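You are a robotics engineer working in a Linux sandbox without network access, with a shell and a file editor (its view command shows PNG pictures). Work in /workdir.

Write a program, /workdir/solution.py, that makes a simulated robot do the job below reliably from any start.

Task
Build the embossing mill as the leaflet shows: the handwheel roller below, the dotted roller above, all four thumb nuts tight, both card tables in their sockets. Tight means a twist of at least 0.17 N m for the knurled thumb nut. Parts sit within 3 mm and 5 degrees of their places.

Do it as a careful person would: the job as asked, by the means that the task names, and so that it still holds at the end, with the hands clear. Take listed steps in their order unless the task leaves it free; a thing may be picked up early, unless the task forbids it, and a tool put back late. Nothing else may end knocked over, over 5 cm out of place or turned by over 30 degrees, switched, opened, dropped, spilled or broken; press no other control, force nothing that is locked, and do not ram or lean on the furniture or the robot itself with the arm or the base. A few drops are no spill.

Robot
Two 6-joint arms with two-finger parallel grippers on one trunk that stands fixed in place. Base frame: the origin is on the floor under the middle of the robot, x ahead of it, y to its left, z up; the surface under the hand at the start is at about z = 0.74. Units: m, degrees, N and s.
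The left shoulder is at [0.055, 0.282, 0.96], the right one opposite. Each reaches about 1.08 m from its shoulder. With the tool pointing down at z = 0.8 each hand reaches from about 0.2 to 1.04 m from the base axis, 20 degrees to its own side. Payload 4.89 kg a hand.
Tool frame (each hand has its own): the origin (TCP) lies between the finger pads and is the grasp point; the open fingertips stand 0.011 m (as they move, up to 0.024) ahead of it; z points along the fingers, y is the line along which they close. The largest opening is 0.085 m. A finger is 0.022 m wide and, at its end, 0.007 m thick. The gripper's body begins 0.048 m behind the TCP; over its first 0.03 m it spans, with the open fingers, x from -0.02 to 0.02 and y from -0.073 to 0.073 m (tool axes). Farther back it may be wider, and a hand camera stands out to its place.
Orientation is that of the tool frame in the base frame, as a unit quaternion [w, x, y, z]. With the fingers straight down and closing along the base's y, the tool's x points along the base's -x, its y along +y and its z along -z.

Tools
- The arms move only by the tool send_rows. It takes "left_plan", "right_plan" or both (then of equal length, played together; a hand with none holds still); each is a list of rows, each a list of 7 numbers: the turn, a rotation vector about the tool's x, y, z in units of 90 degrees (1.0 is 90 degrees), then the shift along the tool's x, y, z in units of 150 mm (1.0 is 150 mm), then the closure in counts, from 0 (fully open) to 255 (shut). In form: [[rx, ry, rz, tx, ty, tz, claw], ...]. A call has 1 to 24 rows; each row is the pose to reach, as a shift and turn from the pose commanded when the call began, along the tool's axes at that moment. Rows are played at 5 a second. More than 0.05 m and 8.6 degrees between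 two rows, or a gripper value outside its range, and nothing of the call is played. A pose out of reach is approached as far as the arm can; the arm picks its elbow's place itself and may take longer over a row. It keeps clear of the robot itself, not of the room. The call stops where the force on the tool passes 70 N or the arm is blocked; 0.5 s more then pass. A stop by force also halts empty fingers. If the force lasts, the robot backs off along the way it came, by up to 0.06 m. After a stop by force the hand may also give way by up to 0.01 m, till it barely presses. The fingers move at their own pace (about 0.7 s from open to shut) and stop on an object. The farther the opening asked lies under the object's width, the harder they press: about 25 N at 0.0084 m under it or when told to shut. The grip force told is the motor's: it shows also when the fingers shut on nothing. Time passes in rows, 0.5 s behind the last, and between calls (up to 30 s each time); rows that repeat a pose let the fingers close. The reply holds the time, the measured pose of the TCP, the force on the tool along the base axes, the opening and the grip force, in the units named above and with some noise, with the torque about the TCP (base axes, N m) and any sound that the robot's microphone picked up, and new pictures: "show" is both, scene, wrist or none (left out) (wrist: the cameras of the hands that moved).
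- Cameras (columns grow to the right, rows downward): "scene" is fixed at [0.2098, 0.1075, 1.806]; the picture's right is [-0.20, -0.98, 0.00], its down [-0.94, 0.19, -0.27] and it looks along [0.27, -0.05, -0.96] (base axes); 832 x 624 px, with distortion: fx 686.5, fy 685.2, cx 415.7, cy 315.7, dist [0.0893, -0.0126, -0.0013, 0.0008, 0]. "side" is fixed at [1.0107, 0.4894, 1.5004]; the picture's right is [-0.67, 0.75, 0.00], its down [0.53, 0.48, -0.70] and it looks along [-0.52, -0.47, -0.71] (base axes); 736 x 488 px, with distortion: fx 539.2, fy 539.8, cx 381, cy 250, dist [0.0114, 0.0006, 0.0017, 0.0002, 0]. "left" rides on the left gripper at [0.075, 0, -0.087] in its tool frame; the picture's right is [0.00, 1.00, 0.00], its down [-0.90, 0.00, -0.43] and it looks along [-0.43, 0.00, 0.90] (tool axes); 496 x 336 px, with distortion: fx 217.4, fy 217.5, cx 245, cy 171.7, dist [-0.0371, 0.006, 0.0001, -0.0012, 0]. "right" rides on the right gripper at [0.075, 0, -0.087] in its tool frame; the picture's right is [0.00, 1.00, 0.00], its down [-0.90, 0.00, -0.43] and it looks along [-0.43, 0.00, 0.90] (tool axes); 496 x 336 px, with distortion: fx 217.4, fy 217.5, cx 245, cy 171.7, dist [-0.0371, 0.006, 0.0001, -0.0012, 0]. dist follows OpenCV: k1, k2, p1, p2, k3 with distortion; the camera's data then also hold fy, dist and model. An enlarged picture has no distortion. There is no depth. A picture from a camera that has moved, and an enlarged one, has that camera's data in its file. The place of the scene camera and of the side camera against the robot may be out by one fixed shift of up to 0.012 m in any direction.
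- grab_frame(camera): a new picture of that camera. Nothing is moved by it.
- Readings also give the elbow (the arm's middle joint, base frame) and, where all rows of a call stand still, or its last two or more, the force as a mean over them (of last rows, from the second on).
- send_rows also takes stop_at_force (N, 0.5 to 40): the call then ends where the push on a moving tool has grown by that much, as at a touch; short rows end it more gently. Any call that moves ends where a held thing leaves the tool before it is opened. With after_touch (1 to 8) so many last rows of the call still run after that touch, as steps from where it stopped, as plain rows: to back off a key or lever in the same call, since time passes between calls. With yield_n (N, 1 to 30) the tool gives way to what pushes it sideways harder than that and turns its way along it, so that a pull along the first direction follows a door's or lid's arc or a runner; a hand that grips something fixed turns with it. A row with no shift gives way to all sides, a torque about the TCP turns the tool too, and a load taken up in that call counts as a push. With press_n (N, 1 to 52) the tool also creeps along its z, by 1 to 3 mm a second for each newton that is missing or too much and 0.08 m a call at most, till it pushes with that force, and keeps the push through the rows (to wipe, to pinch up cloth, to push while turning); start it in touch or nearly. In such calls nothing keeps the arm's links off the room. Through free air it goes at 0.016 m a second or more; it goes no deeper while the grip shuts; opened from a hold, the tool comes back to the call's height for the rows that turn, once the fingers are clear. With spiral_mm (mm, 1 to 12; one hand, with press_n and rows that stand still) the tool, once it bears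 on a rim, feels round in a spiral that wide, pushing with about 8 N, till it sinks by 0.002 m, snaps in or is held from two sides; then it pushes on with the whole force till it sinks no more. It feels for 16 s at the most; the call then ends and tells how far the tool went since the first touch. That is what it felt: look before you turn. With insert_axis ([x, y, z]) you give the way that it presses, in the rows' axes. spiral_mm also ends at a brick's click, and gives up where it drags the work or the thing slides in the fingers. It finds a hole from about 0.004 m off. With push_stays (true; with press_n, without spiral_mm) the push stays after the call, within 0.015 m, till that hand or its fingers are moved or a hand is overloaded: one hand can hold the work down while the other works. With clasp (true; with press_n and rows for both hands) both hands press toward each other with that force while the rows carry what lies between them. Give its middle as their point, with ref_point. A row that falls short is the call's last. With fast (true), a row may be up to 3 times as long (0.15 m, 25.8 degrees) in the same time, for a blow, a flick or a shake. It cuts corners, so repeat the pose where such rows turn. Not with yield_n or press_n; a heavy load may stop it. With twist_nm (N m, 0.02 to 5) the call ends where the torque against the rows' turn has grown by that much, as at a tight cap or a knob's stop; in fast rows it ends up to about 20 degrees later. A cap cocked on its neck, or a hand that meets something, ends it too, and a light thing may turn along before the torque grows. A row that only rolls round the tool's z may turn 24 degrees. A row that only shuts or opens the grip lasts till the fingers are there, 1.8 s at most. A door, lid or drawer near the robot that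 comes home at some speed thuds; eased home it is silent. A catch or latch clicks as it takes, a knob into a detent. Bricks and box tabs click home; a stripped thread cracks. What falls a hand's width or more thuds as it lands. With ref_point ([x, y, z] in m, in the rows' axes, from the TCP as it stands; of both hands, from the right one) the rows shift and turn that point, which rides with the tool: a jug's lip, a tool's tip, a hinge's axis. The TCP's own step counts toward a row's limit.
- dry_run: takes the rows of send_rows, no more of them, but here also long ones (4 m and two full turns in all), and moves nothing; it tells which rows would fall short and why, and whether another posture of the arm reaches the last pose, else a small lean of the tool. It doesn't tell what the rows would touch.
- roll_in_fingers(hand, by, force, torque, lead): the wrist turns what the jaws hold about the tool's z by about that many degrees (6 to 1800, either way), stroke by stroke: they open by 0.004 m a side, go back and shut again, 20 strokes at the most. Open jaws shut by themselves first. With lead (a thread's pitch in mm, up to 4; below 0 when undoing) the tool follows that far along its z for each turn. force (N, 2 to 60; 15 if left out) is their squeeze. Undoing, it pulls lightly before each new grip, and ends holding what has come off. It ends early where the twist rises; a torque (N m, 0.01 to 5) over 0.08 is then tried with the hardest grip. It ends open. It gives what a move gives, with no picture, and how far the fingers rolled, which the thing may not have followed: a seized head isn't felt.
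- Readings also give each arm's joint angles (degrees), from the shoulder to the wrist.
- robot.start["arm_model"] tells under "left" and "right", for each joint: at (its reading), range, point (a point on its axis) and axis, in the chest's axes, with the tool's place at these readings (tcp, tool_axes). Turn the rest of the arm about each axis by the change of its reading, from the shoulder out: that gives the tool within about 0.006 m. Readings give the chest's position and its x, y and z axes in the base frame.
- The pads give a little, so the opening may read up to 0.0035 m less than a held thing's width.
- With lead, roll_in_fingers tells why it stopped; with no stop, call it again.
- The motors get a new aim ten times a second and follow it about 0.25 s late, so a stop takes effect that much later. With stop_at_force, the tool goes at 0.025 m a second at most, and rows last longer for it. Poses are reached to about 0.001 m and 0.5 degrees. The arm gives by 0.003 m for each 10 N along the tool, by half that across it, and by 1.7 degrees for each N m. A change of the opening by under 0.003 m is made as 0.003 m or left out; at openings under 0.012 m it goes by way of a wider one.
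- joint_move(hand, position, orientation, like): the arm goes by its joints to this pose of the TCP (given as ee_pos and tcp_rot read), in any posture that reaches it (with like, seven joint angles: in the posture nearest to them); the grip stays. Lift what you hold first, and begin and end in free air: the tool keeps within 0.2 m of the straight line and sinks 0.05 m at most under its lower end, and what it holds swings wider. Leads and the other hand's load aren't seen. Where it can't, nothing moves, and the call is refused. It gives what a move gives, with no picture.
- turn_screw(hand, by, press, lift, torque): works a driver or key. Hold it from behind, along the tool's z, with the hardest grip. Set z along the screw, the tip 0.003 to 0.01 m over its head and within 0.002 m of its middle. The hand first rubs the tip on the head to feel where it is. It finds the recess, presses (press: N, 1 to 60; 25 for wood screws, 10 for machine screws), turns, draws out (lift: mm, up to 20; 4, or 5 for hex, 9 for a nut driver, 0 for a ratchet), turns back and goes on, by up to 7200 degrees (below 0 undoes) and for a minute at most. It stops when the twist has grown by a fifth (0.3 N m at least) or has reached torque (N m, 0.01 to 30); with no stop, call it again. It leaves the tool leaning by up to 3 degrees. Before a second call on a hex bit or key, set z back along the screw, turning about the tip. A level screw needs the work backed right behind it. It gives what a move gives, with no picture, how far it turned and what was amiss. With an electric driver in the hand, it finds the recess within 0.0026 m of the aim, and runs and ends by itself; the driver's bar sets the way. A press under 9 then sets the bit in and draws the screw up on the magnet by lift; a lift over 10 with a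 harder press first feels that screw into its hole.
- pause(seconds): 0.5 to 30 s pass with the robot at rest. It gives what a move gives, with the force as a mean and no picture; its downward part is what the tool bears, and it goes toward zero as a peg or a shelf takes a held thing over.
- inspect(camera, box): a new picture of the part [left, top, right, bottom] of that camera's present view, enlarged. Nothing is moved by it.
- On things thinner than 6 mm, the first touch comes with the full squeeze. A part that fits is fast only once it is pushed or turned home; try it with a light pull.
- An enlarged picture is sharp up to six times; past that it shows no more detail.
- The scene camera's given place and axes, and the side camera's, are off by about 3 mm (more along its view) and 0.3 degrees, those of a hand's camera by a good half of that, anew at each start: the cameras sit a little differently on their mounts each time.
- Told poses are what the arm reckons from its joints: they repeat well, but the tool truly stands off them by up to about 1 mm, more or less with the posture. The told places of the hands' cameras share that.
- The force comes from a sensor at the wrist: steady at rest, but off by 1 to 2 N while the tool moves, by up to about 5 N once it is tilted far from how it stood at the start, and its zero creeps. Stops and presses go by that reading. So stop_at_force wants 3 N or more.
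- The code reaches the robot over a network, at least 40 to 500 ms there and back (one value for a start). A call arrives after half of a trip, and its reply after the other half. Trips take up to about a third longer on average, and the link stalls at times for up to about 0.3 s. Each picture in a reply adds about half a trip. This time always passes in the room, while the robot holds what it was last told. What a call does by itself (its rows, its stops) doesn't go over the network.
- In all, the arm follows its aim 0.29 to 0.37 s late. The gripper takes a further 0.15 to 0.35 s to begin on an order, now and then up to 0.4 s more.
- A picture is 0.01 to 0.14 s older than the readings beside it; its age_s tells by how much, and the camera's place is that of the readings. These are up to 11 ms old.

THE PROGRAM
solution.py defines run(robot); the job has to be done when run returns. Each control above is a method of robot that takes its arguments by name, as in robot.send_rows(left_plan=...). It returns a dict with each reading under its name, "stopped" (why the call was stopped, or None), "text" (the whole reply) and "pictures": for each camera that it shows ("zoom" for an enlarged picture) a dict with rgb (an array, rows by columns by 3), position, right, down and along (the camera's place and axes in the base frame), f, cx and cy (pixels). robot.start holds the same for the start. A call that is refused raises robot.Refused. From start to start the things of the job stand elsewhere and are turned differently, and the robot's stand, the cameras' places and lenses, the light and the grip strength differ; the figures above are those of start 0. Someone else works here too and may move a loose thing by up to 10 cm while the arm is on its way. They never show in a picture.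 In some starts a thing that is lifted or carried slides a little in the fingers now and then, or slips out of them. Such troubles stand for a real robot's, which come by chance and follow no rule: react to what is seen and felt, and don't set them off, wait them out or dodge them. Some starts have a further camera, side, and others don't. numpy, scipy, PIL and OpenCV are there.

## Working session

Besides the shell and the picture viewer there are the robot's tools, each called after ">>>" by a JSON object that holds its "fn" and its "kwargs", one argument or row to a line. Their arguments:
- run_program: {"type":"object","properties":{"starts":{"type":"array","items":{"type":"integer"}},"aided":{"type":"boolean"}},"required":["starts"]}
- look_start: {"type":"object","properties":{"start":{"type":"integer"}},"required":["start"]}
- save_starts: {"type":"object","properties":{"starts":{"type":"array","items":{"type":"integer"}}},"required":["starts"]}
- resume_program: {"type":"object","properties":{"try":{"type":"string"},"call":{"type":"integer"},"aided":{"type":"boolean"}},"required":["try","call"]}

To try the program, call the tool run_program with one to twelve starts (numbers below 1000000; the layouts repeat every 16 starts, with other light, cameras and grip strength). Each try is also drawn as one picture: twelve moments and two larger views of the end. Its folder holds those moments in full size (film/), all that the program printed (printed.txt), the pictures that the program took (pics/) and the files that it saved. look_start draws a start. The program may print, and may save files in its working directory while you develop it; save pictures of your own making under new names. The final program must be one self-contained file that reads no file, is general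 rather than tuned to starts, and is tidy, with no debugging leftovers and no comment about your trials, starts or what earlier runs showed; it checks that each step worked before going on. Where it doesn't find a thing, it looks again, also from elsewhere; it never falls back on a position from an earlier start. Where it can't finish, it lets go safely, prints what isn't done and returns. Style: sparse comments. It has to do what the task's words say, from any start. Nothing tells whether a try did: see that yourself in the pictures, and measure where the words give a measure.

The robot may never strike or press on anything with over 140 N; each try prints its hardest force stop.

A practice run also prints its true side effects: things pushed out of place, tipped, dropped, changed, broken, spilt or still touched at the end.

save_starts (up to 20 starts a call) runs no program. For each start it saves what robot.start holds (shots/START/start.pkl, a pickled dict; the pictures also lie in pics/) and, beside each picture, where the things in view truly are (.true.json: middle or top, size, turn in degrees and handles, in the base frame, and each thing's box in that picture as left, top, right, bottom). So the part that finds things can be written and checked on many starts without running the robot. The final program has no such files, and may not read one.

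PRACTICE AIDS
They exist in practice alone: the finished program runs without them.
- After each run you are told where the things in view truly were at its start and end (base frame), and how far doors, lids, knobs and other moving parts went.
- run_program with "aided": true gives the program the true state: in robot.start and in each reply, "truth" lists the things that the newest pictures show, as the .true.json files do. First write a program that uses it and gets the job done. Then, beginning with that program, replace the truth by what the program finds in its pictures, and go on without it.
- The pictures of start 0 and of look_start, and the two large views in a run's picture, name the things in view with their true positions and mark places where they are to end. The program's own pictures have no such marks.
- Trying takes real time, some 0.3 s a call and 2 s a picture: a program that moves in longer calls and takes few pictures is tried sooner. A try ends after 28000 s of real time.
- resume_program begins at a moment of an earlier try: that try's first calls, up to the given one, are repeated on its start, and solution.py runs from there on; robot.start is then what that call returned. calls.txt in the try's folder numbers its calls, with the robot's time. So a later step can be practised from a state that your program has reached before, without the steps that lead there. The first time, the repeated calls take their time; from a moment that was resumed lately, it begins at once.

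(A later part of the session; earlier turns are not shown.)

```bash
cd /workdir && cat src/e_arm.py src/f_plan.py
```

```text
# ---------------------------------------------------------------- cameras and arms

class Trouble(Exception):
    """A step didn't work."""


class Short(Trouble):
    """An arm didn't get where it was sent."""


def steps_from(start, way):
    return [(rotvec(np.eye(4), d), d[:3, 3]) for d in inv(start) @ np.array(way)]


def release(width):
    return min(width + 9 * MM, WIDEST)


class Camera:
    def __init__(self, robot, name):
        self.robot, self.name = robot, name
        self.wide, self.mount = View(robot.start["pictures"][name]), np.eye(4)

    def picture(self, points=None):
        """An enlarged picture that holds these points as far as the camera sees them, or its whole view."""
        pixels = np.array([(0, 0), self.wide.size]) if points is None else self.wide.project(points)
        lo = np.clip(pixels.min(0), 0, self.wide.size - 16)
        hi = np.clip(pixels.max(0), lo + 16, self.wide.size)
        reply = self.robot.inspect(camera=self.name, box=[int(v) for v in (*lo, *hi)])
        return View(reply["pictures"]["zoom"], self.mount)

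    def tiles(self, middle, half, counts=(1, 1)):
        """Enlarged pictures that together hold a box: so many along x and along y."""
        each = np.divide(half, (*counts, 1))
        return [self.picture(box(middle + each * (2 * i + 1 - counts[0], 2 * j + 1 - counts[1], 0), each + (0.012, 0.012, 0)))
                for i in range(counts[0]) for j in range(counts[1])]


class Arm(Camera):
    def __init__(self, robot, hand):
        super().__init__(robot, hand)
        self.reply, self.opening, self.side = robot.start, WIDEST, 1 if hand == "left" else -1
        self.shoulder = np.add(robot.start["arm_model"][hand]["point"][0], robot.start["chest position"])
        self.lens, self.board, self.load = inv(self.at) @ self.wide.pose, None, None

    def read(self, name):
        return self.reply[f"{self.name}_{name}"]

    @property
    def at(self):
        return pose(self.read("ee_pos"), Rotation.from_quat(np.roll(self.read("tcp_rot"), -1)).as_matrix())

    def picture(self, points=None):
        self.wide.pose = self.at @ self.lens
        view = super().picture(points)
        view.covers = [(gripper_shape(self.read("width")), self.at, MM)]
        return view

    def vantage(self, point, yaw, pitch, distance):
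        """The tool pose that shows a point, clear of the fingers, along a line that leans by pitch."""
        rot = turn(EZ, yaw) @ turn(EY, 12 - pitch) @ DOWN
        return pose(point + distance * turn(EZ, yaw) @ turn(EY, -pitch) @ EZ - rot @ self.lens[:3, 3], rot)

    def posture(self, tool):
        """The last joint's angle, the stretch of the arm, and the middles of the wrist's housings."""
        x, _, z, p = tool[:3].T
        centre = p - HAND_LENGTH * z
        out = centre - self.shoulder
        bearing = np.arctan2(out[1], out[0]) + self.side * np.arcsin(min(WRIST_ASIDE / np.hypot(*out[:2]), 1))
        across = np.array([-np.sin(bearing), np.cos(bearing), 0])
        ahead = unit(np.cross(z, across))
        behind = centre - WRIST_AHEAD * ahead
        forearm = behind + self.side * WRIST_ASIDE * across
        roll = np.degrees(np.arctan2(np.cross(x, ahead) @ z, -x @ ahead))
        stretch = np.cross(across, EZ) @ (forearm - self.shoulder), np.linalg.norm(forearm - self.shoulder)
        return roll, stretch, np.array([centre + 0.07 * z, centre, behind, forearm])

    def reaches(self, tool):
        roll, (ahead, length), wrist = self.posture(tool)
        return abs(roll) < 160 and ahead > 0.16 and length < 0.79 and wrist[:, 0].min() > 0.14

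    def outward(self, tool):
        """The pose, moved ahead till the wrist is well clear of the trunk."""
        return shifted(tool, EX * max(0.22 - self.posture(tool)[2][:, 0].min(), 0))

    def path(self, a, b, step):
        """Poses from a to b along which the last joint turns evenly."""
        change = np.r_[b[:3, 3] - a[:3, 3], Rotation.from_matrix(swing(a[:3, 2], b[:3, 2])).as_rotvec()]
        rolls, n = (self.posture(a)[0], self.posture(b)[0]), int(max(gap(a, b) / step, angle(a, b) / 8)) + 1
        while True:
            shares = np.arange(1, n + 1) / n
            way = [nudged(a, change * t) for t in shares]
            way = [p @ pose(rot=turn(EZ, roll - self.posture(p)[0])) for p, roll in zip(way, np.interp(shares, (0, 1), rolls))]
            sharpest = max(map(angle, [a] + way, way))
            if sharpest < 8.3:
                return way
            if n > 200:
                raise Trouble(f"the {self.name} wrist can't turn that way")
            n = int(n * sharpest / 8) + 1

    def rows(self, steps):
        """Rows from steps in the tool's axes: a rotation vector and a shift each."""
        claw = int(round(255 * (1 - self.opening / WIDEST)))
        return {self.name + "_plan": [[*map(float, np.r_[spin * 2 / np.pi, shift / 0.15]), claw] for spin, shift in steps]}

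    def play(self, steps, **guard):
        """Tells whether the force or twist that was asked for ended the rows."""
        self.reply = self.robot.send_rows(**self.rows(steps), **guard)
        stopped = self.reply["stopped"]
        if stopped and "asked" not in stopped:
            raise Trouble(stopped)
        return bool(stopped)

    def send(self, way, **guard):
        starts = [self.at] + way[19::20]
        return any(self.play(steps_from(start, way[i:i + 20]), **guard) for start, i in zip(starts, range(0, len(way), 20)))

    def could(self, *ways):
        """Asks the robot whether it could follow these lists of poses."""
        some = [way[i] for way in ways for i in np.unique(np.linspace(len(way) - 1, 0, 24 // len(ways)).astype(int))]
        try:
            return "fall short" not in self.robot.dry_run(**self.rows(steps_from(self.at, some)))["text"]
        except self.robot.Refused:
            return True

    def press(self, force, spiral):
        """Pushes the load down, feeling round where it bears on a rim."""
        self.reply = self.robot.send_rows(**self.rows(np.zeros((2, 2, 3))), press_n=force, spiral_mm=spiral,
                                          insert_axis=[float(v) for v in -self.at[2, :3]])

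    def roll(self, degrees, pace=23.5, sink=0.0, **guard):
        shares = np.linspace(0, 1, int(abs(degrees) / pace) + 2)[1:]
        return self.play([(EZ * np.radians(degrees) * t, EZ * sink * t) for t in shares], **guard)

    def stroke(self, width, degrees, **how):
        """Winds the wrist back, grips anew and turns to the right. Tells whether a twist ended that."""
        self.jaws(release(width))
        self.roll(-150 - self.posture(self.at)[0])
        self.jaws(width - 10 * MM)
        if not self.holds(width):
            raise Trouble("the fingers have nothing to turn")
        return self.roll(degrees, **how)

    def move(self, *stops, step=0.04, **guard):
        way = [self.at]
        for stop in stops:
            way += self.path(way[-1], stop, step)
        touched = self.send(way[1:] + way[-1:], **guard)
        if not touched and (gap(self.at, way[-1]) > 8 * MM or angle(self.at, way[-1]) > 4):
            raise Short(f"the {self.name} arm fell short")
        return touched

    def jaws(self, opening):
        self.opening = float(np.clip(opening, 0, WIDEST))
        self.send([self.at])

    def holds(self, width):
        return abs(self.read("width") - width) < 3.5 * MM and self.read("finger_force") > 5


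# ---------------------------------------------------------------- choosing grasps and ways

Load = namedtuple("Load", "kind held width")
Plan = namedtuple("Plan", "cost grasp opening goal")
STEEPEST = 61
BOARD_RIM = BOARD.skin[BOARD.distance(BOARD.skin * (1.01, 1.005, 1)) > MM / 4]


@functools.lru_cache(64)
def gripper_corners(width):
    return gripper_shape(width, True).dotted(0.025)


def tilt(tool):
    return np.degrees(np.arccos(np.clip(-tool[..., 2, 2], -1, 1)))


class Room:
    """What an arm must keep clear of. Room to things that are known exactly counts double."""

    def __init__(self, arm, site, loose):
        self.arm, self.site = arm, site
        self.exact = np.vstack([apply(site.board, BOARD_RIM)] + [apply(at, shape.skin) for shape, at in site.solids])
        self.rough = np.vstack([np.zeros((0, 3))] + [apply(p.at, p.kind.skin) for p in loose])
        self.ceiling = self.rough[:, 2].max(initial=self.exact[:, 2].max()) + 0.014

    def walls(self, points):
        """Distance from the wall on the right and from where the leaflet may stand."""
        x, y, z = apply(inv(self.site.board), points).T
        return np.minimum(y + 0.655, np.max([0.135 + 0.48 * z - 0.88 * x, np.abs(y) - 0.27, z - 0.26], axis=0))

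    def around(self, shape, at, reach):
        """Room between a posed shape and the things on the table."""
        room = np.inf
        for points, worth in ((self.exact, 2), (self.rough, 1)):
            near = points[np.square(points - at[:3, 3]).sum(1) < reach ** 2]
            room = min(room, worth * shape.distance(apply(inv(at), near)).min(initial=np.inf))
        return room

    def clearance(self, tool, width):
        corners = apply(tool, gripper_corners(width))
        room = min(2 * self.site.over_ground(corners).min(), self.walls(corners).min() / 5)
        if room < MM:
            return room
        return min(room, self.around(gripper_shape(width, True), tool, 0.1 + tilt(tool) * 0.002))

    def admits(self, tool):
        """Whether the arm reaches the pose with its wrist clear of everything."""
        wrist = self.arm.posture(tool)[2]
        return (self.arm.reaches(tool) and self.walls(wrist).min() > 0.08
                and self.site.over_ground(wrist[1:]).min() > 0.125 and cdist(wrist, self.exact[::4]).min() > 0.07)

    def raised(self, tool, load):
        """The pose, lifted till the gripper and its load pass over everything."""
        points = gripper_corners(load.width if load else self.arm.opening)
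        if load:
            points = np.vstack([points, apply(load.held, load.kind.skin)])
        return shifted(tool, EZ * max(self.ceiling - apply(tool, points)[:, 2].min(), 0))

    def route(self, start, target, load):
        """The way up from start, and across to the target or to a safe height over it."""
        first, last = self.raised(start, load), self.raised(target, load)
        across = self.arm.path(first, last, 0.04)[:-1]
        return [first] + [self.raised(self.arm.outward(t), load) for t in across] + [last]

    def passable(self, tools, load=None):
        """Whether the arm could go from pose to pose, with the load from the first one on."""
        starts, loads = [self.arm.at] + tools, [self.arm.load] + [load] * len(tools)
        return self.arm.could(*[self.route(a, b, carried) + [b] for a, b, carried in zip(starts, tools, loads)])

    def penalty(self, tool, width, opening):
        """What it costs to close or open the jaws at this pose, and to come and go along the fingers."""
        if not (self.admits(tool) and self.arm.reaches(shifted(tool, EZ * 0.11))):
            return np.inf
        room = np.inf
        for back, w in [(0, width), (0, opening)] + [(0.015, opening), (0.035, opening)] * int(tilt(tool) > 5):
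            room = min(room, self.clearance(tool @ pose((0, 0, -back)), w))
            if room < MM:
                return np.inf
        return 40 * max(1 - room / (7 * MM), 0) ** 2 + 100 * gap(tool, self.arm.outward(tool))

    def plan(self, kind, start, goals, grasps, chance=0.0):
        """The best grasp to take a part from start (None: it is held) to one of the goals (cost, pose)."""
        @functools.lru_cache(None)
        def picking(i):
            grasp = grasps[i]
            if start is None:
                return 0.0, None
            own = apply(inv(grasp.at), kind.skin)
            openings = [(min(grasp.width + more * MM, WIDEST), cost) for more, cost in ((16, 0), (9, 2))]
            if min(gripper_shape(w, True).distance(own).min() for w in (grasp.width + 3 * MM, openings[0][0])) < MM:
                return np.inf, None
            return min((cost + self.penalty(start @ grasp.at, grasp.width, w), w) for w, cost in openings)

        def effort(tools, weight):
            yaw = np.degrees(np.arctan2(tools[..., 1, 0] + tools[..., 0, 1], tools[..., 1, 1] - tools[..., 0, 0]))
            return np.where(tilt(tools) < STEEPEST, weight * tilt(tools) ** 2 + 0.02 * np.abs(yaw), np.inf)

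        if start is not None:
            grasps = list(itertools.compress(grasps, tilt(start @ np.array([g.at for g in grasps])) < STEEPEST))
        poses = np.array([g.at for g in grasps]).reshape(-1, 4, 4)
        costs = np.array([g.cost for g in grasps]) + chance * RNG.random(len(grasps))
        costs += 0 if start is None else effort(start @ poses, 0.005)
        costs = np.float32([costs + cost + effort(goal @ poses, 0.008) for cost, goal in goals])
        plans, checked = [Plan(np.inf, None, None, None)], 0
        for j, i in zip(*np.unravel_index(np.argsort(costs, axis=None), costs.shape)):
            bound = plans[min(len(plans), 8) - 1].cost
            if costs[j, i] >= min(bound, plans[0].cost + 15) or checked > (300 if len(plans) > 1 else 1500):
                break
            cost, opening = picking(i)
            if costs[j, i] + cost < bound:
                grasp, goal, checked = grasps[i], goals[j][1], checked + 1
                cost += costs[j, i] + self.penalty(goal @ grasp.at, grasp.width, release(grasp.width))
                if cost < bound:
                    plans = sorted(plans + [Plan(cost, grasp, opening, goal)], key=lambda p: p.cost)
        for plan in plans[:-1]:
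            tools = [at @ plan.grasp.at for at in (start, plan.goal) if at is not None]
            if self.passable(tools, Load(kind, inv(plan.grasp.at), plan.grasp.width)):
                return plan
        return None

    def spots(self, kind):
        """Free places on the board where a part can be laid down, as goals. Upright is cheapest."""
        rests = [(0, np.eye(3))] + [(0, t[:3, :3]) for t in kind.twins if t[2, 2] < 0][:1]
        if kind.axis != 1:
            rests += [(cost, turn(EY if kind is TABLE else EX, a)) for cost, a in ((80, -90), (80, 90), (200, 180))]
        grid = np.mgrid[-0.16:0.041:0.02, -0.3:0.301:0.02, 0:1].reshape(3, -1).T
        bias = 0.03 * grid[:, 1] * self.arm.side
        grid, things = apply(self.site.board, grid), np.vstack([self.exact[::3], self.rough[::3]])
        free, goals = cdist(grid[:, :2], things[:, :2]).min(1) + bias, []
        for _ in range(5):
            spot = grid[free.argmax()]
            free[np.linalg.norm(grid - spot, axis=1) < 0.07] = -1
            for (cost, rest), yaw in itertools.product(rests, range(0, 360, 30)):
                rot = turn(EZ, yaw) @ rest
                goal = pose(spot + EZ * (4 * MM - (kind.skin @ rot[2]).min()), rot)
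                room = self.around(kind.shape, goal, 0.15)
                if room > 6 * MM:
                    goals.append((cost + 0.1 / room, goal))
        return goals
```

```bash
cd /workdir && cat src/g_job.py
```

```text
# ---------------------------------------------------------------- the job

TABLE_TOP, PITCH, SEATED, TIGHT = 0.74, MM, 0.15, 0.18
ALL_ROUND = (0, 45, -45, 90, -90, 135, -135)


def spot_base(camera):
    """The pose of the green base as this camera sees it, or None."""
    lo, hi = np.array([0.1, -0.6, TABLE_TOP + 0.027]), np.array([1.1, 0.6, 0])
    top, filled = overhead([camera.picture()], lo, hi, 1000)
    green = cv2.morphologyEx(np.uint8(filled & (likeness(top.log, GREEN) > 0.5)), cv2.MORPH_OPEN, np.ones((5, 5)))
    blobs = cv2.findContours(green, cv2.RETR_EXTERNAL, cv2.CHAIN_APPROX_SIMPLE)[0]
    for blob in sorted(blobs, key=cv2.contourArea, reverse=True)[:2]:
        (u, v), (w, h), spin = cv2.minAreaRect(blob)
        yaw = (90 - spin + 90 * (w > h)) % 180 - 90
        at = pose((lo[0] + u * MM, hi[1] - v * MM, TABLE_TOP + 9 * MM), turn(EZ, yaw))
        views, basis = [camera.picture(box(at[:3, 3] + 0.04 * EZ, (0.1, 0.1, 0.05)))], freedom((5, 5, 0), (0, 0, 2))
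        at = polish(views, BASE, search(views, BASE, at, basis), basis)
        if support(views, BASE, at, slack=0.6)[0] > 0.35 and min(w, h) > 100:
            return at
    return None


class Job:
    def __init__(self, robot):
        self.robot, self.scene = robot, Camera(robot, "scene")
        self.arms = [Arm(robot, hand) for hand in HANDS]
        self.arm, self.drift, self.astray = self.arms[0], np.eye(4), False
        self.loose, self.doubts, self.built, self.cleared = [], [], [], []

    @property
    def site(self):
        return Site(self.arm.board, self.drift, self.built)

    def free_slots(self, kind):
        return [slot for slot in kind.slots if not any(slot is taken for _, taken in self.built)]

    # -------- moving about

    def room(self, but=None):
        return Room(self.arm, self.site, [p for p in self.loose if p is not but])

    def travel(self, target):
        """Goes up, and across to the target or to a safe height over it."""
        arm = self.arm
        first, *rest = self.room().route(arm.at, target, arm.load)
        try:
            if gap(arm.at, first) > 5 * MM:
                arm.move(first, step=0.03)
        except Short:
            arm.move(shifted(arm.outward(first), 0.02 * EX), step=0.02)
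        arm.move(*rest)

    def park(self):
        """Takes the hand out of the scene camera's way."""
        x, z = (0.76, 0.36) if self.scene.wide.eye[0] < 0.5 else (0.42, 0.48)
        aside = pose((x, self.arm.board[1, 3] + (0.52 if self.arm.side > 0 else -0.38), TABLE_TOP + z), DOWN)
        if gap(self.arm.at, aside) > 0.02:
            self.travel(aside)

    def use(self, arm):
        if arm is not self.arm:
            self.park()
            self.arm = arm

    def look(self, point, half, choices=((-5, 30), (-8, -38)), distance=0.25, counts=(1, 1), yaws=ALL_ROUND):
        """Pictures of a box, from the first choice of pitches that the arm can take; none if there is no such."""
        arm, room, views = self.arm, self.room(), []
        for pitches, more, yaw in itertools.product(choices, (0, 0.05), yaws):
            tools = [arm.vantage(point, yaw * arm.side, pitch, distance + more) for pitch in pitches]
            if all(room.admits(t) and room.clearance(t, WIDEST) > 5 * MM for t in tools) and room.passable(tools):
                arm.opening = WIDEST
                for tool in tools:
                    self.travel(tool)
                    views += arm.tiles(point, half, counts)
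                break
        return views

    # -------- finding things

    def find_base(self):
        for lift in (0, 0.1, 0.1):
            for arm in self.arms if lift else ():
                arm.move(shifted(arm.at, (0.05, 0, lift)))
            for camera in [self.scene] + self.arms:
                seen = spot_base(camera)
                if seen is not None:
                    return seen, camera
        raise Trouble("the base isn't to be seen")

    def begin(self):
        """Finds the base, and measures by it how each camera truly sits."""
        seen, camera = self.find_base()
        for arm in self.arms:
            arm.board = seen
        for arm in self.arms[::-1]:
            self.use(arm)
            middle, views = arm.board[:3, 3] + 0.04 * EZ, []
            for yaw, pitch in ((-85, 0), (-85, 40), (0, 45), (85, 40), (85, 0)):
                views += self.look(middle, (0.058, 0.083, 0.04), [[pitch]], yaws=(yaw, 0.7 * yaw, 0.4 * yaw))
            if len(views) < 3:
                raise Trouble("the base is out of reach")
            arm.board, arm.mount = calibrate(views, BASE, search(views, BASE, seen, freedom((7, 7, 2), (0, 0, 1))))
            if support(views, BASE, arm.board, slack=0.5)[0] < 0.3:
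                raise Trouble("the base doesn't look as it should")
        self.park()
        seen = seen if camera is self.scene else spot_base(self.scene)
        if seen is not None:
            told = self.scene.wide.told
            self.scene.mount = inv(told) @ shifted(told, self.arm.board[:3, 3] - seen[:3, 3])

    def note_base(self, base):
        moved = inv(self.arm.board) @ base
        self.drift = pose(moved[:3, 3] * (1, 1, 0), turn(EZ, heading(moved[:3, 0])))

    def lacks(self, kind):
        return sum(p.kind is kind and p.score > SURE for p in self.loose) < len(self.free_slots(kind))

    def survey(self, thorough=False):
        """Finds the loose parts with the scene camera, and with the hands' cameras where that won't do."""
        def collect():
            finders = [Finder(views, self.site, point - half, point + half) for views, point, half in sights]
            self.loose = gather(finders, {k: len(self.free_slots(k)) for k in KINDS if self.free_slots(k)}, self.doubts)

        self.park()
        middle = self.arm.board[:3, 3] + (-0.045, 0, 0.012)
        sights = [(self.scene.tiles(middle, (0.255, 0.52, 0), (2, 4)), middle, np.array([0.23, 0.49, 0]))]
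        collect()
        if thorough or any(map(self.lacks, KINDS)):
            for arm in sorted(self.arms, key=lambda a: a is not self.arm):
                self.use(arm)
                for y, width in ((0.1, 0.13), (0.35, 0.2)):
                    point, half = middle + y * arm.side * EY, np.array([0.23, width, 0])
                    views = self.look(point, half + (0.03, 0.03, 0), [[0], [-12]], 0.38, (2, 2))
                    sights += [(views, point, half)] if views else []
            collect()

    def search_mill(self, kind):
        """Looks for a part that has come to lie on the mill itself."""
        middle = self.site.base[:3, 3] + 0.04 * EZ
        views = self.look(middle, (0.09, 0.125, 0.04), distance=0.27, counts=(1, 2))
        if views:
            hints = [self.site.base @ shifted(s, EZ * up) for s in self.free_slots(kind) for up in (0, kind.rise)]
            others = [p for p in self.loose if p.score > SURE]
            part = identify(views, self.site, kind, middle, np.array([0.075, 0.105, 0]), others, hints)
            if part.score > 0.43:
                self.loose = [p for p in self.loose if self.site.possible(p, [part])] + [part._replace(score=1.0)]

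    def search(self, kind, troubles):
        """Finds everything anew, looking the harder the more often that was needed."""
        self.park()
        seen = spot_base(self.scene)
        if seen is not None and (gap(seen, self.site.base) > 3 * MM or angle(seen, self.site.base) > 2):
            self.note_base(seen)
        self.survey(thorough=troubles % 3 == 2)
        if self.astray or self.lacks(kind):
            self.search_mill(kind)
        self.astray = False
        tables = [p for p in self.loose if p.kind is TABLE and p.score > SURE and all(gap(p.at, c) > 0.02 for c in self.cleared)]
        if kind is NUT and troubles > 1 and tables and not any(p.kind is NUT and p.score > SURE for p in self.loose):
            self.move_aside(min(tables, key=lambda p: min((gap(p.at, d.at) for d in self.doubts), default=0)))
            self.doubts = []
            self.survey()

    def examine(self, rough):
        """Looks at a part from close by. Gives its exact pose, and corrects those of its neighbours."""
        kind, point, site = rough.kind, rough.at[:3, 3], self.site
        half = max(1.25 * kind.shape.size + 0.008, 0.04)
        views = self.look(point, (half, half, 0))
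        if not views:
            return None
        others = [p for p in self.loose if p is not rough]
        part = identify(views, site, kind, point, np.array([0.03, 0.03, 0]), [p for p in others if p.score > SURE], [rough.at])
        if part.score < SURE:
            self.doubts.append(rough._replace(score=0.12))
            raise Trouble(f"the {kind.name} isn't where it seemed to be")
        self.loose, covers = [part], site.covers([part])
        for other in others:
            if support(views, other.kind.shape, other.at, covers)[1] > 60:
                fit = refit(views, other.kind, other.at, freedom((2, 2, 3), (4, 4, 2)), covers)
                other = other._replace(at=fit.at) if fit.score > 0.45 else other
            self.loose += [other] if site.possible(other, [part]) else []
        return part

    def sight_base(self, views, covers):
        """The base's pose as these views show it."""
        site = self.site
        basis = freedom((0.5, 0.5, 0.25), (0, 0, 0.1))
        base = polish(views, BASE, site.base, basis, site.covers()[1:] + covers, (1.2, 1, 0.7, 0.5, 0.3, 0.2, 0.2))
        self.note_base(base)
        return base

    # -------- handling

    def pick(self, part, plan):
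        arm, kind, width = self.arm, part.kind, plan.grasp.width
        before = part.at @ plan.grasp.at @ pose((0, 0, -0.045))
        self.travel(before)
        arm.opening = plan.opening
        arm.move(before)
        views = [arm.picture(apply(part.at, 1.3 * kind.skin))]
        fit = refit(views, kind, part.at, freedom((0.7, 0.7, 0.1), (0, 0, 0.3)), self.site.covers())
        if fit.score < 0.33 or gap(fit.at, part.at) > 2.5 * MM:
            raise Trouble(f"the {kind.name} has moved")
        tool = fit.at @ plan.grasp.at
        if arm.move(tool, step=0.005, stop_at_force=6) and gap(arm.at, tool) > 2.5 * MM:
            raise Trouble(f"the fingers met something on their way to the {kind.name}")
        arm.jaws(width - 10 * MM)
        if not arm.holds(width):
            raise Trouble(f"the fingers missed the {kind.name}")
        arm.load, self.astray = Load(kind, inv(arm.at) @ fit.at, width), True
        self.loose = [p for p in self.loose if p is not part]
        self.doubts = [p for p in self.doubts if gap(p.at, part.at) > 0.04]
        if arm.move(shifted(arm.at, EZ * 0.015), step=0.005, stop_at_force=18):
            self.let_go()
            raise Trouble(f"the {kind.name} doesn't come free")

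    def feel_load(self):
        """Measures how the part sits in the fingers. Gives the picture."""
        arm, (kind, held, width) = self.arm, self.arm.load
        if not arm.holds(width):
            raise Trouble(f"the {kind.name} has slipped out")
        at, axes = arm.at @ held, arm.at[:3, :3]
        views = [arm.picture(apply(at, 1.1 * kind.skin + 4 * MM * np.sign(kind.skin)))]
        calm = refit(views, kind, at, freedom((0.7, 0.4, 0.25), (0.3, 0.7, 0.3), axes))
        slid = [refit(views, kind, at, freedom((4, 0.4, 4), (1, 6, 0.5), axes)) for _ in range(3)]
        fit = max(slid + [calm], key=lambda f: f.score * (1.2 if f is calm else 1))
        if fit.score < 0.3:
            raise Trouble(f"the {kind.name} doesn't sit in the fingers as it should")
        arm.load = Load(kind, inv(arm.at) @ fit.at, width)
        return views[0]

    def aim(self, goal):
        """Measures the held part and the base from one place. Gives the tool pose that seats the part."""
        arm, close = self.arm, self.feel_load()
        view = arm.picture(box(apply(self.site.base, goal[:3, 3] * (0.5, 0.5, 0) + 0.04 * EZ), (0.06, 0.07, 0.03)))
        view.pose = close.pose
        return self.sight_base([view], [(arm.load.kind.shape, arm.at @ arm.load.held, MM)]) @ goal @ inv(arm.load.held)

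    def lower(self, seat, spiral):
        """Brings the load down till the tool is at this height. Tells whether it got there."""
        arm, kind = self.arm, self.arm.load.kind
        if kind.entry < 0.02:
            arm.move(shifted(arm.at, EZ * (seat - 0.5 * MM - arm.at[2, 3])), step=MM, stop_at_force=4)
        before = np.inf
        while seat + 1.8 * MM < arm.at[2, 3] < before - MM and arm.holds(arm.load.width):
            before = arm.at[2, 3]
            arm.press(kind.push, spiral)
        return arm.at[2, 3] <= seat + 1.8 * MM

    def let_go(self):
        arm = self.arm
        arm.jaws(release(arm.load.width if arm.load else arm.read("width")))
        arm.load = None
        arm.move(arm.at @ pose((0, 0, -0.035)), step=0.015)

    def insert(self, goal):
        """Sets the held part on its place; goal is its pose on the base."""
        arm, (kind, taken, width) = self.arm, self.arm.load
        self.travel(self.site.base @ goal @ inv(taken))
        for spiral in (3, 4, 5):
            seated, room = self.aim(goal), self.room()
            slid = gap(arm.load.held, taken) > 8 * MM or angle(arm.load.held, taken) > 8
            if slid or room.clearance(seated, width) < -3 * MM or not room.admits(seated):
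                raise Trouble(f"the {kind.name} has slid in the fingers")
            arm.move(shifted(seated, EZ * (kind.entry + 5 * MM)), step=0.01)
            seated = self.aim(goal)
            arm.move(shifted(seated, EZ * (kind.entry + 3 * MM)))
            if self.lower(seated[2, 3], spiral):
                return self.let_go()
            arm.move(shifted(arm.at, EZ * (seated[2, 3] + kind.entry + 6 * MM - arm.at[2, 3])), step=0.005)
        raise Trouble(f"the {kind.name} doesn't go into its place")

    def lay_down(self, goal, above=0.012):
        arm, (kind, held, _) = self.arm, self.arm.load
        tool = goal @ inv(held)
        self.travel(tool)
        arm.move(shifted(tool, EZ * above), step=0.03)
        arm.move(shifted(tool, -EZ * above * 0.7), step=MM, stop_at_force=4)
        self.loose.append(Part(kind, arm.at @ held, 1.0))
        self.let_go()
        self.astray = False

    def clear_hand(self):
        """Lays down what the hand still holds, and opens it."""
        arm = self.arm
        if arm.load and arm.holds(arm.load.width):
            (kind, held, width), room = arm.load, self.room()
            plan = room.plan(kind, None, room.spots(kind), [Grasp(inv(held), width, 0)])
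            if plan:
                return self.lay_down(plan.goal, 0.025)
            arm.move(shifted(arm.at, -EZ * 0.12), step=2 * MM, stop_at_force=4)
        if arm.load or arm.read("finger_force") > 5:
            self.let_go()

    def tighten(self, slot):
        """Turns the nut that sits on this stud till it is tight."""
        arm, width, seat = self.arm, NUT.grasps[0].width, self.site.base @ slot
        upright = [swing(arm.at[:3, 2], -EZ) @ arm.at[:3, :3], DOWN]
        above = min((pose(seat[:3, 3] + 0.06 * EZ, rot) for rot in upright), key=lambda t: not arm.reaches(t))
        arm.opening, self.astray = release(width), True
        self.travel(above)
        views = [arm.picture(box(seat[:3, 3], 0.022))]
        nut = refit(views, NUT, shifted(seat, EZ * NUT.rise), freedom((0.2, 0.2, 2), 0))
        rise = nut.at[2, 3] - seat[2, 3]
        if nut.score * right_way_up(views, nut.at) < 0.35 or rise > NUT.rise + 4 * MM:
            raise Trouble("the thumb nut doesn't sit on its stud")
        lowest = seat[2, 3] + fingertip(width) - 3 * MM
        arm.move(pose((*seat[:2, 3], lowest + np.clip(rise, 0, NUT.rise)), above[:3, :3]), step=0.005, stop_at_force=6)
        for _ in range(14):
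            sink = np.clip(arm.at[2, 3] - lowest, 0, PITCH * 295 / 360)
            if arm.stroke(width, 295, sink=sink, twist_nm=SEATED) and arm.stroke(width, 110, pace=5, twist_nm=TIGHT):
                # A stop on twist swings back a little, so the last stroke runs on till the pads slip.
                arm.stroke(width, 60, pace=4)
                return self.let_go()
        raise Trouble("the thumb nut doesn't get tight")

    def seen_in_place(self, kind, slot):
        """Whether the present view, or else a look from two sides, shows the part on its place."""
        place, half = self.site.base @ slot, np.abs(kind.skin).max(0)
        views = [self.arm.picture(box(place[:3, 3], 1.2 * half + 5 * MM))]
        for again in (True, False):
            fit = refit(views, kind, place, freedom((0.5, 0.5, 1), 0.4), self.site.covers())
            if fit.score > 0.35 and kind.sits(fit.at, place):
                return True
            if again:
                views = self.look(place[:3, 3], np.maximum(half, (0.05, 0.05, 0.01))) or views
                place = self.sight_base(views, [(kind.shape, place, MM)]) @ slot
        return False

    # -------- the steps

    def approach(self, part):
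        """Examines a part with each arm that can, the nearer one first."""
        side = part.at[1, 3] - self.arm.board[1, 3] + 0.04 * self.arm.side
        for arm in sorted(self.arms, key=lambda a: -a.side * side):
            self.use(arm)
            found = self.examine(part)
            if found:
                part = found
                yield part

    def set_down_free(self, part, chance=0.0):
        """Takes a part to a free spot, as nearly upright as can be. Tells whether there was a way."""
        plan = self.room(part).plan(part.kind, part.at, self.room().spots(part.kind), part.kind.grasps, chance)
        if plan:
            self.pick(part, plan)
            self.travel(plan.goal @ inv(self.arm.load.held))
            self.feel_load()
            self.lay_down(plan.goal)
            self.cleared.append(plan.goal)
        return bool(plan)

    def move_aside(self, part):
        if not any(self.set_down_free(p) for p in self.approach(part)):
            raise Trouble(f"the {part.kind.name} is in the way")

    def carry_home(self, part, chance):
        """Takes a part to one of its places, if there is a good way. Gives that place."""
        kind, base, side = part.kind, self.site.base, self.arm.side
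        slots = sorted(self.free_slots(kind), key=lambda s: -s[1, 3] * side)
        for slot in slots:
            if kind.sits(part.at, base @ slot, kind.rise):
                self.loose = [p for p in self.loose if p is not part]
                return slot
        goals = [(3.0 * (s[1, 3] * side < 0), base @ shifted(s, EZ * kind.rise) @ t) for s in slots[:2] for t in kind.twins]
        plan = self.room(part).plan(kind, part.at, goals, kind.grasps, chance)
        if not plan or plan.cost > 70:
            return None
        self.pick(part, plan)
        self.insert(inv(base) @ plan.goal)
        return min(slots, key=lambda s: gap(base @ s, plan.goal))

    def fit_one(self, kind, chance):
        """Fits one part of this kind, or brings it or what blocks it to a better place."""
        def liking(p):
            near = (p.at[1, 3] - self.arm.board[1, 3]) * self.arm.side > -0.04
            return p.score + 0.1 * near * (p.score > SURE + 0.08) + 0.01 * chance * RNG.random()

        part = max((p for p in self.loose if p.kind is kind), key=liking, default=None)
        if part is None:
            raise Trouble(f"no {kind.name} is to be seen")
        self.doubts.append(part._replace(score=0.08))
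        for part in self.approach(part):
            slot = self.carry_home(part, chance)
            if slot is not None:
                if kind is NUT:
                    self.tighten(slot)
                self.travel(self.arm.at)
                if not self.seen_in_place(kind, slot):
                    raise Trouble(f"the {kind.name} isn't on its place")
                self.built.append((kind, slot))
                self.astray = False
                return
            if self.set_down_free(part, chance):
                return
        others = [(p.kind.shape.distance(apply(inv(p.at) @ part.at, kind.skin)).min(), p) for p in self.loose if p is not part]
        room, nearest = min(others, key=lambda o: o[0] + 0.002 * chance * RNG.random(), default=(np.inf, None))
        if room > 0.06:
            raise Trouble(f"there is no way to take the {kind.name}")
        self.move_aside(nearest)

    def fit_all(self, kind):
        troubles, troubled = 0, False
        for _ in range(len(kind.slots) + 24):
            try:
                if troubled:
                    self.clear_hand()
                    self.search(kind, troubles)
                self.fit_one(kind, np.clip(4.0 * (troubles - 1), 0, 12))
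                troubled = False
            except (Trouble, self.robot.Refused) as why:
                print(f"{why}; trying again")
                troubles, troubled = troubles + 1, True
            if not self.free_slots(kind):
                return
        raise Trouble(f"the {kind.name} couldn't be fitted")

    def build(self):
        self.begin()
        self.survey()
        for kind in KINDS:
            self.fit_all(kind)

    def retire(self):
        if self.arm.board is not None:
            self.clear_hand()
            self.park()


def run(robot):
    job = Job(robot)
    for step in (job.build, job.retire):
        try:
            step()
        except (Trouble, robot.Refused) as why:
            print(f"stopped: {why}")
    missing = [kind.name for kind in KINDS for _ in job.free_slots(kind)]
    print(f"not done: {', '.join(missing)}" if missing else "all parts are fitted and the nuts are tight")
```

```bash
cd /workdir && cat tmp/dev.py tmp/rl.py brief.sh pics.py; ls runs 2>/dev/null | tail -20; ls
```

```text
# ================================================================ DEV
import pickle, sys, time, traceback
np.set_printoptions(precision=1, suppress=True, linewidth=220)
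DEV = dict(log=None, job=None, rec=None, depth=0)


def log(*a):
    rec = DEV['rec']
    print(f"{len(rec.calls):4d} {rec.clock:6.0f} " + ' ' * DEV['depth'], *a, file=DEV['log'], flush=True)


def show(t):
    job = DEV['job']
    base = job.arm.board if job.arm.board is not None else np.eye(4)
    t = inv(base) @ t
    return f"{t[:3, 3] * 1000} z{t[:3, 2] * 57.3} h{heading(t[:3, 1]):.1f}"


def brief(v):
    if isinstance(v, Part): return f"<{v.kind.name} {show(v.at)} s{v.score:.2f}>"
    if isinstance(v, Plan): return f"<cost {v.cost:.0f} w{v.grasp.width * 1000:.0f}/{(v.opening or 0) * 1000:.0f} at{v.grasp.at[:3, 3] * 1000} tilt{tilt(v.goal @ v.grasp.at):.0f} goal {show(v.goal)}>"
    if isinstance(v, (Kind, Arm)): return v.name
    if isinstance(v, np.ndarray) and v.shape == (4, 4): return show(v) if v[2, 3] > 0.5 else f"{v[:3, 3] * 1000}"
    if isinstance(v, (float, np.floating)): return f"{v:.4f}"
    if isinstance(v, (bool, int, str, np.bool_)) or v is None: return str(v)
    return '.'


class Rec:
    def __init__(self, robot):
        self.r, self.start, self.Refused, self.calls, self.clock = robot, robot.start, robot.Refused, [], 0

    def __getattr__(self, name):
        def call(**kw):
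            try:
                o = getattr(self.r, name)(**kw)
            except self.Refused as e:
                self.calls.append((name, kw, str(e)))
                log('REFUSED', name, str(e)[:300])
                raise
            slim = dict(o)
            slim['pictures'] = {k: {a: b for a, b in p.items() if a != 'rgb'} for k, p in o.get('pictures', {}).items()}
            self.calls.append((name, kw, slim))
            self.clock = o.get('clock', self.clock)
            if name == 'dry_run':
                if 'fall short' in o['text']: log('- dry', o['text'][:130])
            elif name not in ('inspect', 'grab_frame'):
                h = kw.get('hand') or ('left' if 'left_plan' in kw else 'right' if 'right_plan' in kw else DEV['job'].arm.name)
                at = pose(o[h + '_ee_pos'], Rotation.from_quat(np.roll(o[h + '_tcp_rot'], -1)).as_matrix())
                opts = {k: v for k, v in kw.items() if not k.endswith('plan') and k not in ('hand', 'insert_axis')}
                extra = [l for l in o['text'].split('\n') if not l.startswith(('clock', 'left_', 'right_', 'chest ', 'left joints', 'right joints')) and l != o['stopped']]
                log('-', name[:4], h[0], len(kw.get(h + '_plan', [])), opts or '', show(at), f"w{o[h + '_width'] * 1000:.1f} g{o[h + '_finger_force']:.0f}",
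                    np.array(o[h + '_force']), (o['stopped'] or '')[:90], *[l[:250] for l in extra])
            return o
        return call


def traced(owner, name):
    f = getattr(owner, name)

    def g(self, *a, **kw):
        log(name, *map(brief, a))
        DEV['depth'] += 1
        t0 = time.process_time()
        try:
            out = f(self, *a, **kw)
        except Trouble as e:
            log('TROUBLE', name, e)
            raise
        finally:
            DEV['depth'] -= 1
        if out is not None or name == 'plan':
            log('=', name, brief(out), f"cpu {time.process_time() - t0:.1f}")
        if name == 'survey':
            for p in self.loose: log('   ', brief(p))
        if name == 'begin':
            for arm in self.arms: log('   base', arm.board[:3, 3] * 1000, round(heading(arm.board[:3, 0]), 2), 'mount', arm.mount[:3, 3] * 1000)
        if name == 'aim':
            log('   drift', self.drift[:2, 3] * 1000, round(heading(self.drift[:3, 0]), 2), DEV.get('sup'))
        if name == 'feel_load':
            log('   held', self.arm.load.held[:3, 3] * 1000, np.degrees(Rotation.from_matrix(self.arm.load.held[:3, :3]).as_rotvec()))
        return out
    setattr(owner, name, g)


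for _n in [n for n in vars(Job) if n in ('begin survey examine pick feel_load aim lower insert lay_down seen_in_place tighten fit_one '
                                          'clear_hand search search_mill move_aside set_down_free').split()]:
    traced(Job, _n)
traced(Room, 'plan')
_refit, _init, _run, _print = refit, Job.__init__, run, print


def refit(views, kind, at, *a, **kw):
    out, who = _refit(views, kind, at, *a, **kw), sys._getframe(1).f_code.co_name
    if who == '<genexpr>' or who == '<listcomp>': who = sys._getframe(2).f_code.co_name
    if who not in ('identify', 'fitted', 'gather', 'examine'):
        log('  fit', who, f"s{out.score:.2f} d{(out.at[:3, 3] - at[:3, 3]) * 1000} a{angle(at, out.at):.1f}")
    return out


def _job_init(self, robot):
    _init(self, robot)
    DEV['job'] = self


Job.__init__ = _job_init


def run(robot):
    DEV['log'], DEV['rec'] = DEV['log'] or open('log.txt', 'w'), Rec(robot)
    try:
        _run(DEV['rec'])
    except Exception:
        traceback.print_exc(file=DEV['log'])
        print(traceback.format_exc()[-500:])
    finally:
        DEV['log'].flush()
        if DEV['log'] is not sys.stdout:
            pickle.dump(dict(start=robot.start, calls=DEV['rec'].calls), open('rec.pkl', 'wb'))
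        print('clock', DEV['rec'].clock, 'calls', len(DEV['rec'].calls))


class Abort(Exception):
    pass


_search, _sight, _identify = Job.search, Job.sight_base, identify


def _limited(self, *a):
    DEV['n'] = DEV.get('n', 0) + 1
    if DEV['n'] > LIMIT:
        raise Abort('too many troubles')
    return _search(self, *a)


def _sighted(self, views, covers):
    base = _sight(self, views, covers)
    DEV['sup'] = np.round(support(views, BASE, base, self.site.covers()[1:] + covers), 2).tolist()
    return base


def identify(*a):
    out = _identify(*a)
    log('  identified', brief(out))
    return out


Job.search, Job.sight_base = _limited, _sighted
LIMIT = 20
exec(open('tmp/lib.py').read())
exec(open('src/g_job.py').read())
exec(open('tmp/replay.py').read())
import re
def started(r):
    """Job after begin(), from a recorded try (cached calibration)."""
    r=glob.glob('runs/'+r.replace('_','_start'))[0]; F=Fake(r); job=Job(F)
    if not os.path.exists(r+'/cal.pkl'):
        job.begin(); pickle.dump((None,job.scene.mount,[(a.board,a.mount) for a in job.arms]),open(r+'/cal.pkl','wb'))
    _,job.scene.mount,arms=pickle.load(open(r+'/cal.pkl','rb'))
    for a,(b,m) in zip(job.arms,arms): a.board,a.mount=b,m
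    return job,F
def view(job,F,call):
    n,kw,o=F.calls[call-1]; cam=job.scene if kw['camera']=='scene' else job.arms[HANDS.index(kw['camera'])]
    v=View(F.reply(call-1)['pictures']['zoom'],cam.mount)
    if cam is not job.scene:
        job.arm=cam
        cam.reply=[c[2] for c in F.calls[:call] if c[0] not in('inspect','dry_run') and isinstance(c[2],dict)][-1]
        v.covers=[(gripper_shape(cam.read('width')),cam.at,MM)]
    return v
def surveys(F):
    s=[i+1 for i,c in enumerate(F.calls) if c[0]=='inspect' and c[1]['camera']=='scene']
    return [c for c in s if all(c+k in s for k in range(8)) and c+8 not in s]
def examines(r,name):
    job,F=started(r)
    for l in open(F.r+'/log.txt'):
        m=re.match(r' *(\d+) +\d+ +examine <(%s) \[([^\]]*)\]'%name,l)
        if not m: continue
        c=int(m.group(1)); cs=[i+1 for i in range(c,min(c+6,len(F.calls))) if F.calls[i][0]=='inspect' and F.calls[i][1]['camera']!='scene'][:2]
        if len(cs)==2:
            vs=[view(job,F,i) for i in cs]
            yield c,vs,job.arm.board,np.array(m.group(3).split(),float)
def sheet(ims,cols,scale=1):
    ims=ims+[ims[0]*0]*(-len(ims)%cols)
    cv2.imwrite('tmp/a.jpg',cv2.resize(np.vstack([np.hstack(ims[i:i+cols]) for i in range(0,len(ims),cols)]),None,fx=scale,fy=scale,interpolation=cv2.INTER_AREA))
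# brief.sh RUN FROM TO : the log without moves and survey lists
awk -v a=${2:-0} -v b=${3:-99999} '$1>=a && $1<=b' runs/${1/_/_start}/log.txt | grep -v " - send\| - dry\|feel_load\| aim \|drift\| held \[\|TROUBLE fit_one\| = examine\|  plan \|clear_hand\| lower \|= seen_in\| fit_one\|     <" | sed 's/  */ /g' | cut -c1-${4:-170}
"""pics.py OUT COLS SCALE RUN:call,call ... -> montage of the pictures of those calls"""
import sys; sys.path.insert(0,'tmp')
from replay import *
from mont import mont
fs=[]
for a in sys.argv[4:]:
    r,cs=a.split(':'); F=Fake(glob.glob('runs/'+r.replace('_','_start'))[0]); fs+=[F.file(int(c)) for c in cs.split(',')]
mont(fs,sys.argv[1],int(sys.argv[2]),float(sys.argv[3]))
013_start113
013_start130
014_start160
014_start162
014_start163
014_start164
014_start165
014_start172
014_start173
014_start174
015_start165
016_start165
017_start178
017_start179
017_start182
017_start183
017_start184
017_start186
017_start189
017_start190
brief.sh
ex1.py
ex2.py
lib0.py
mk.sh
mont.py
pics
pics.py
runs
shots
solution.py
src
start0
tmp
```

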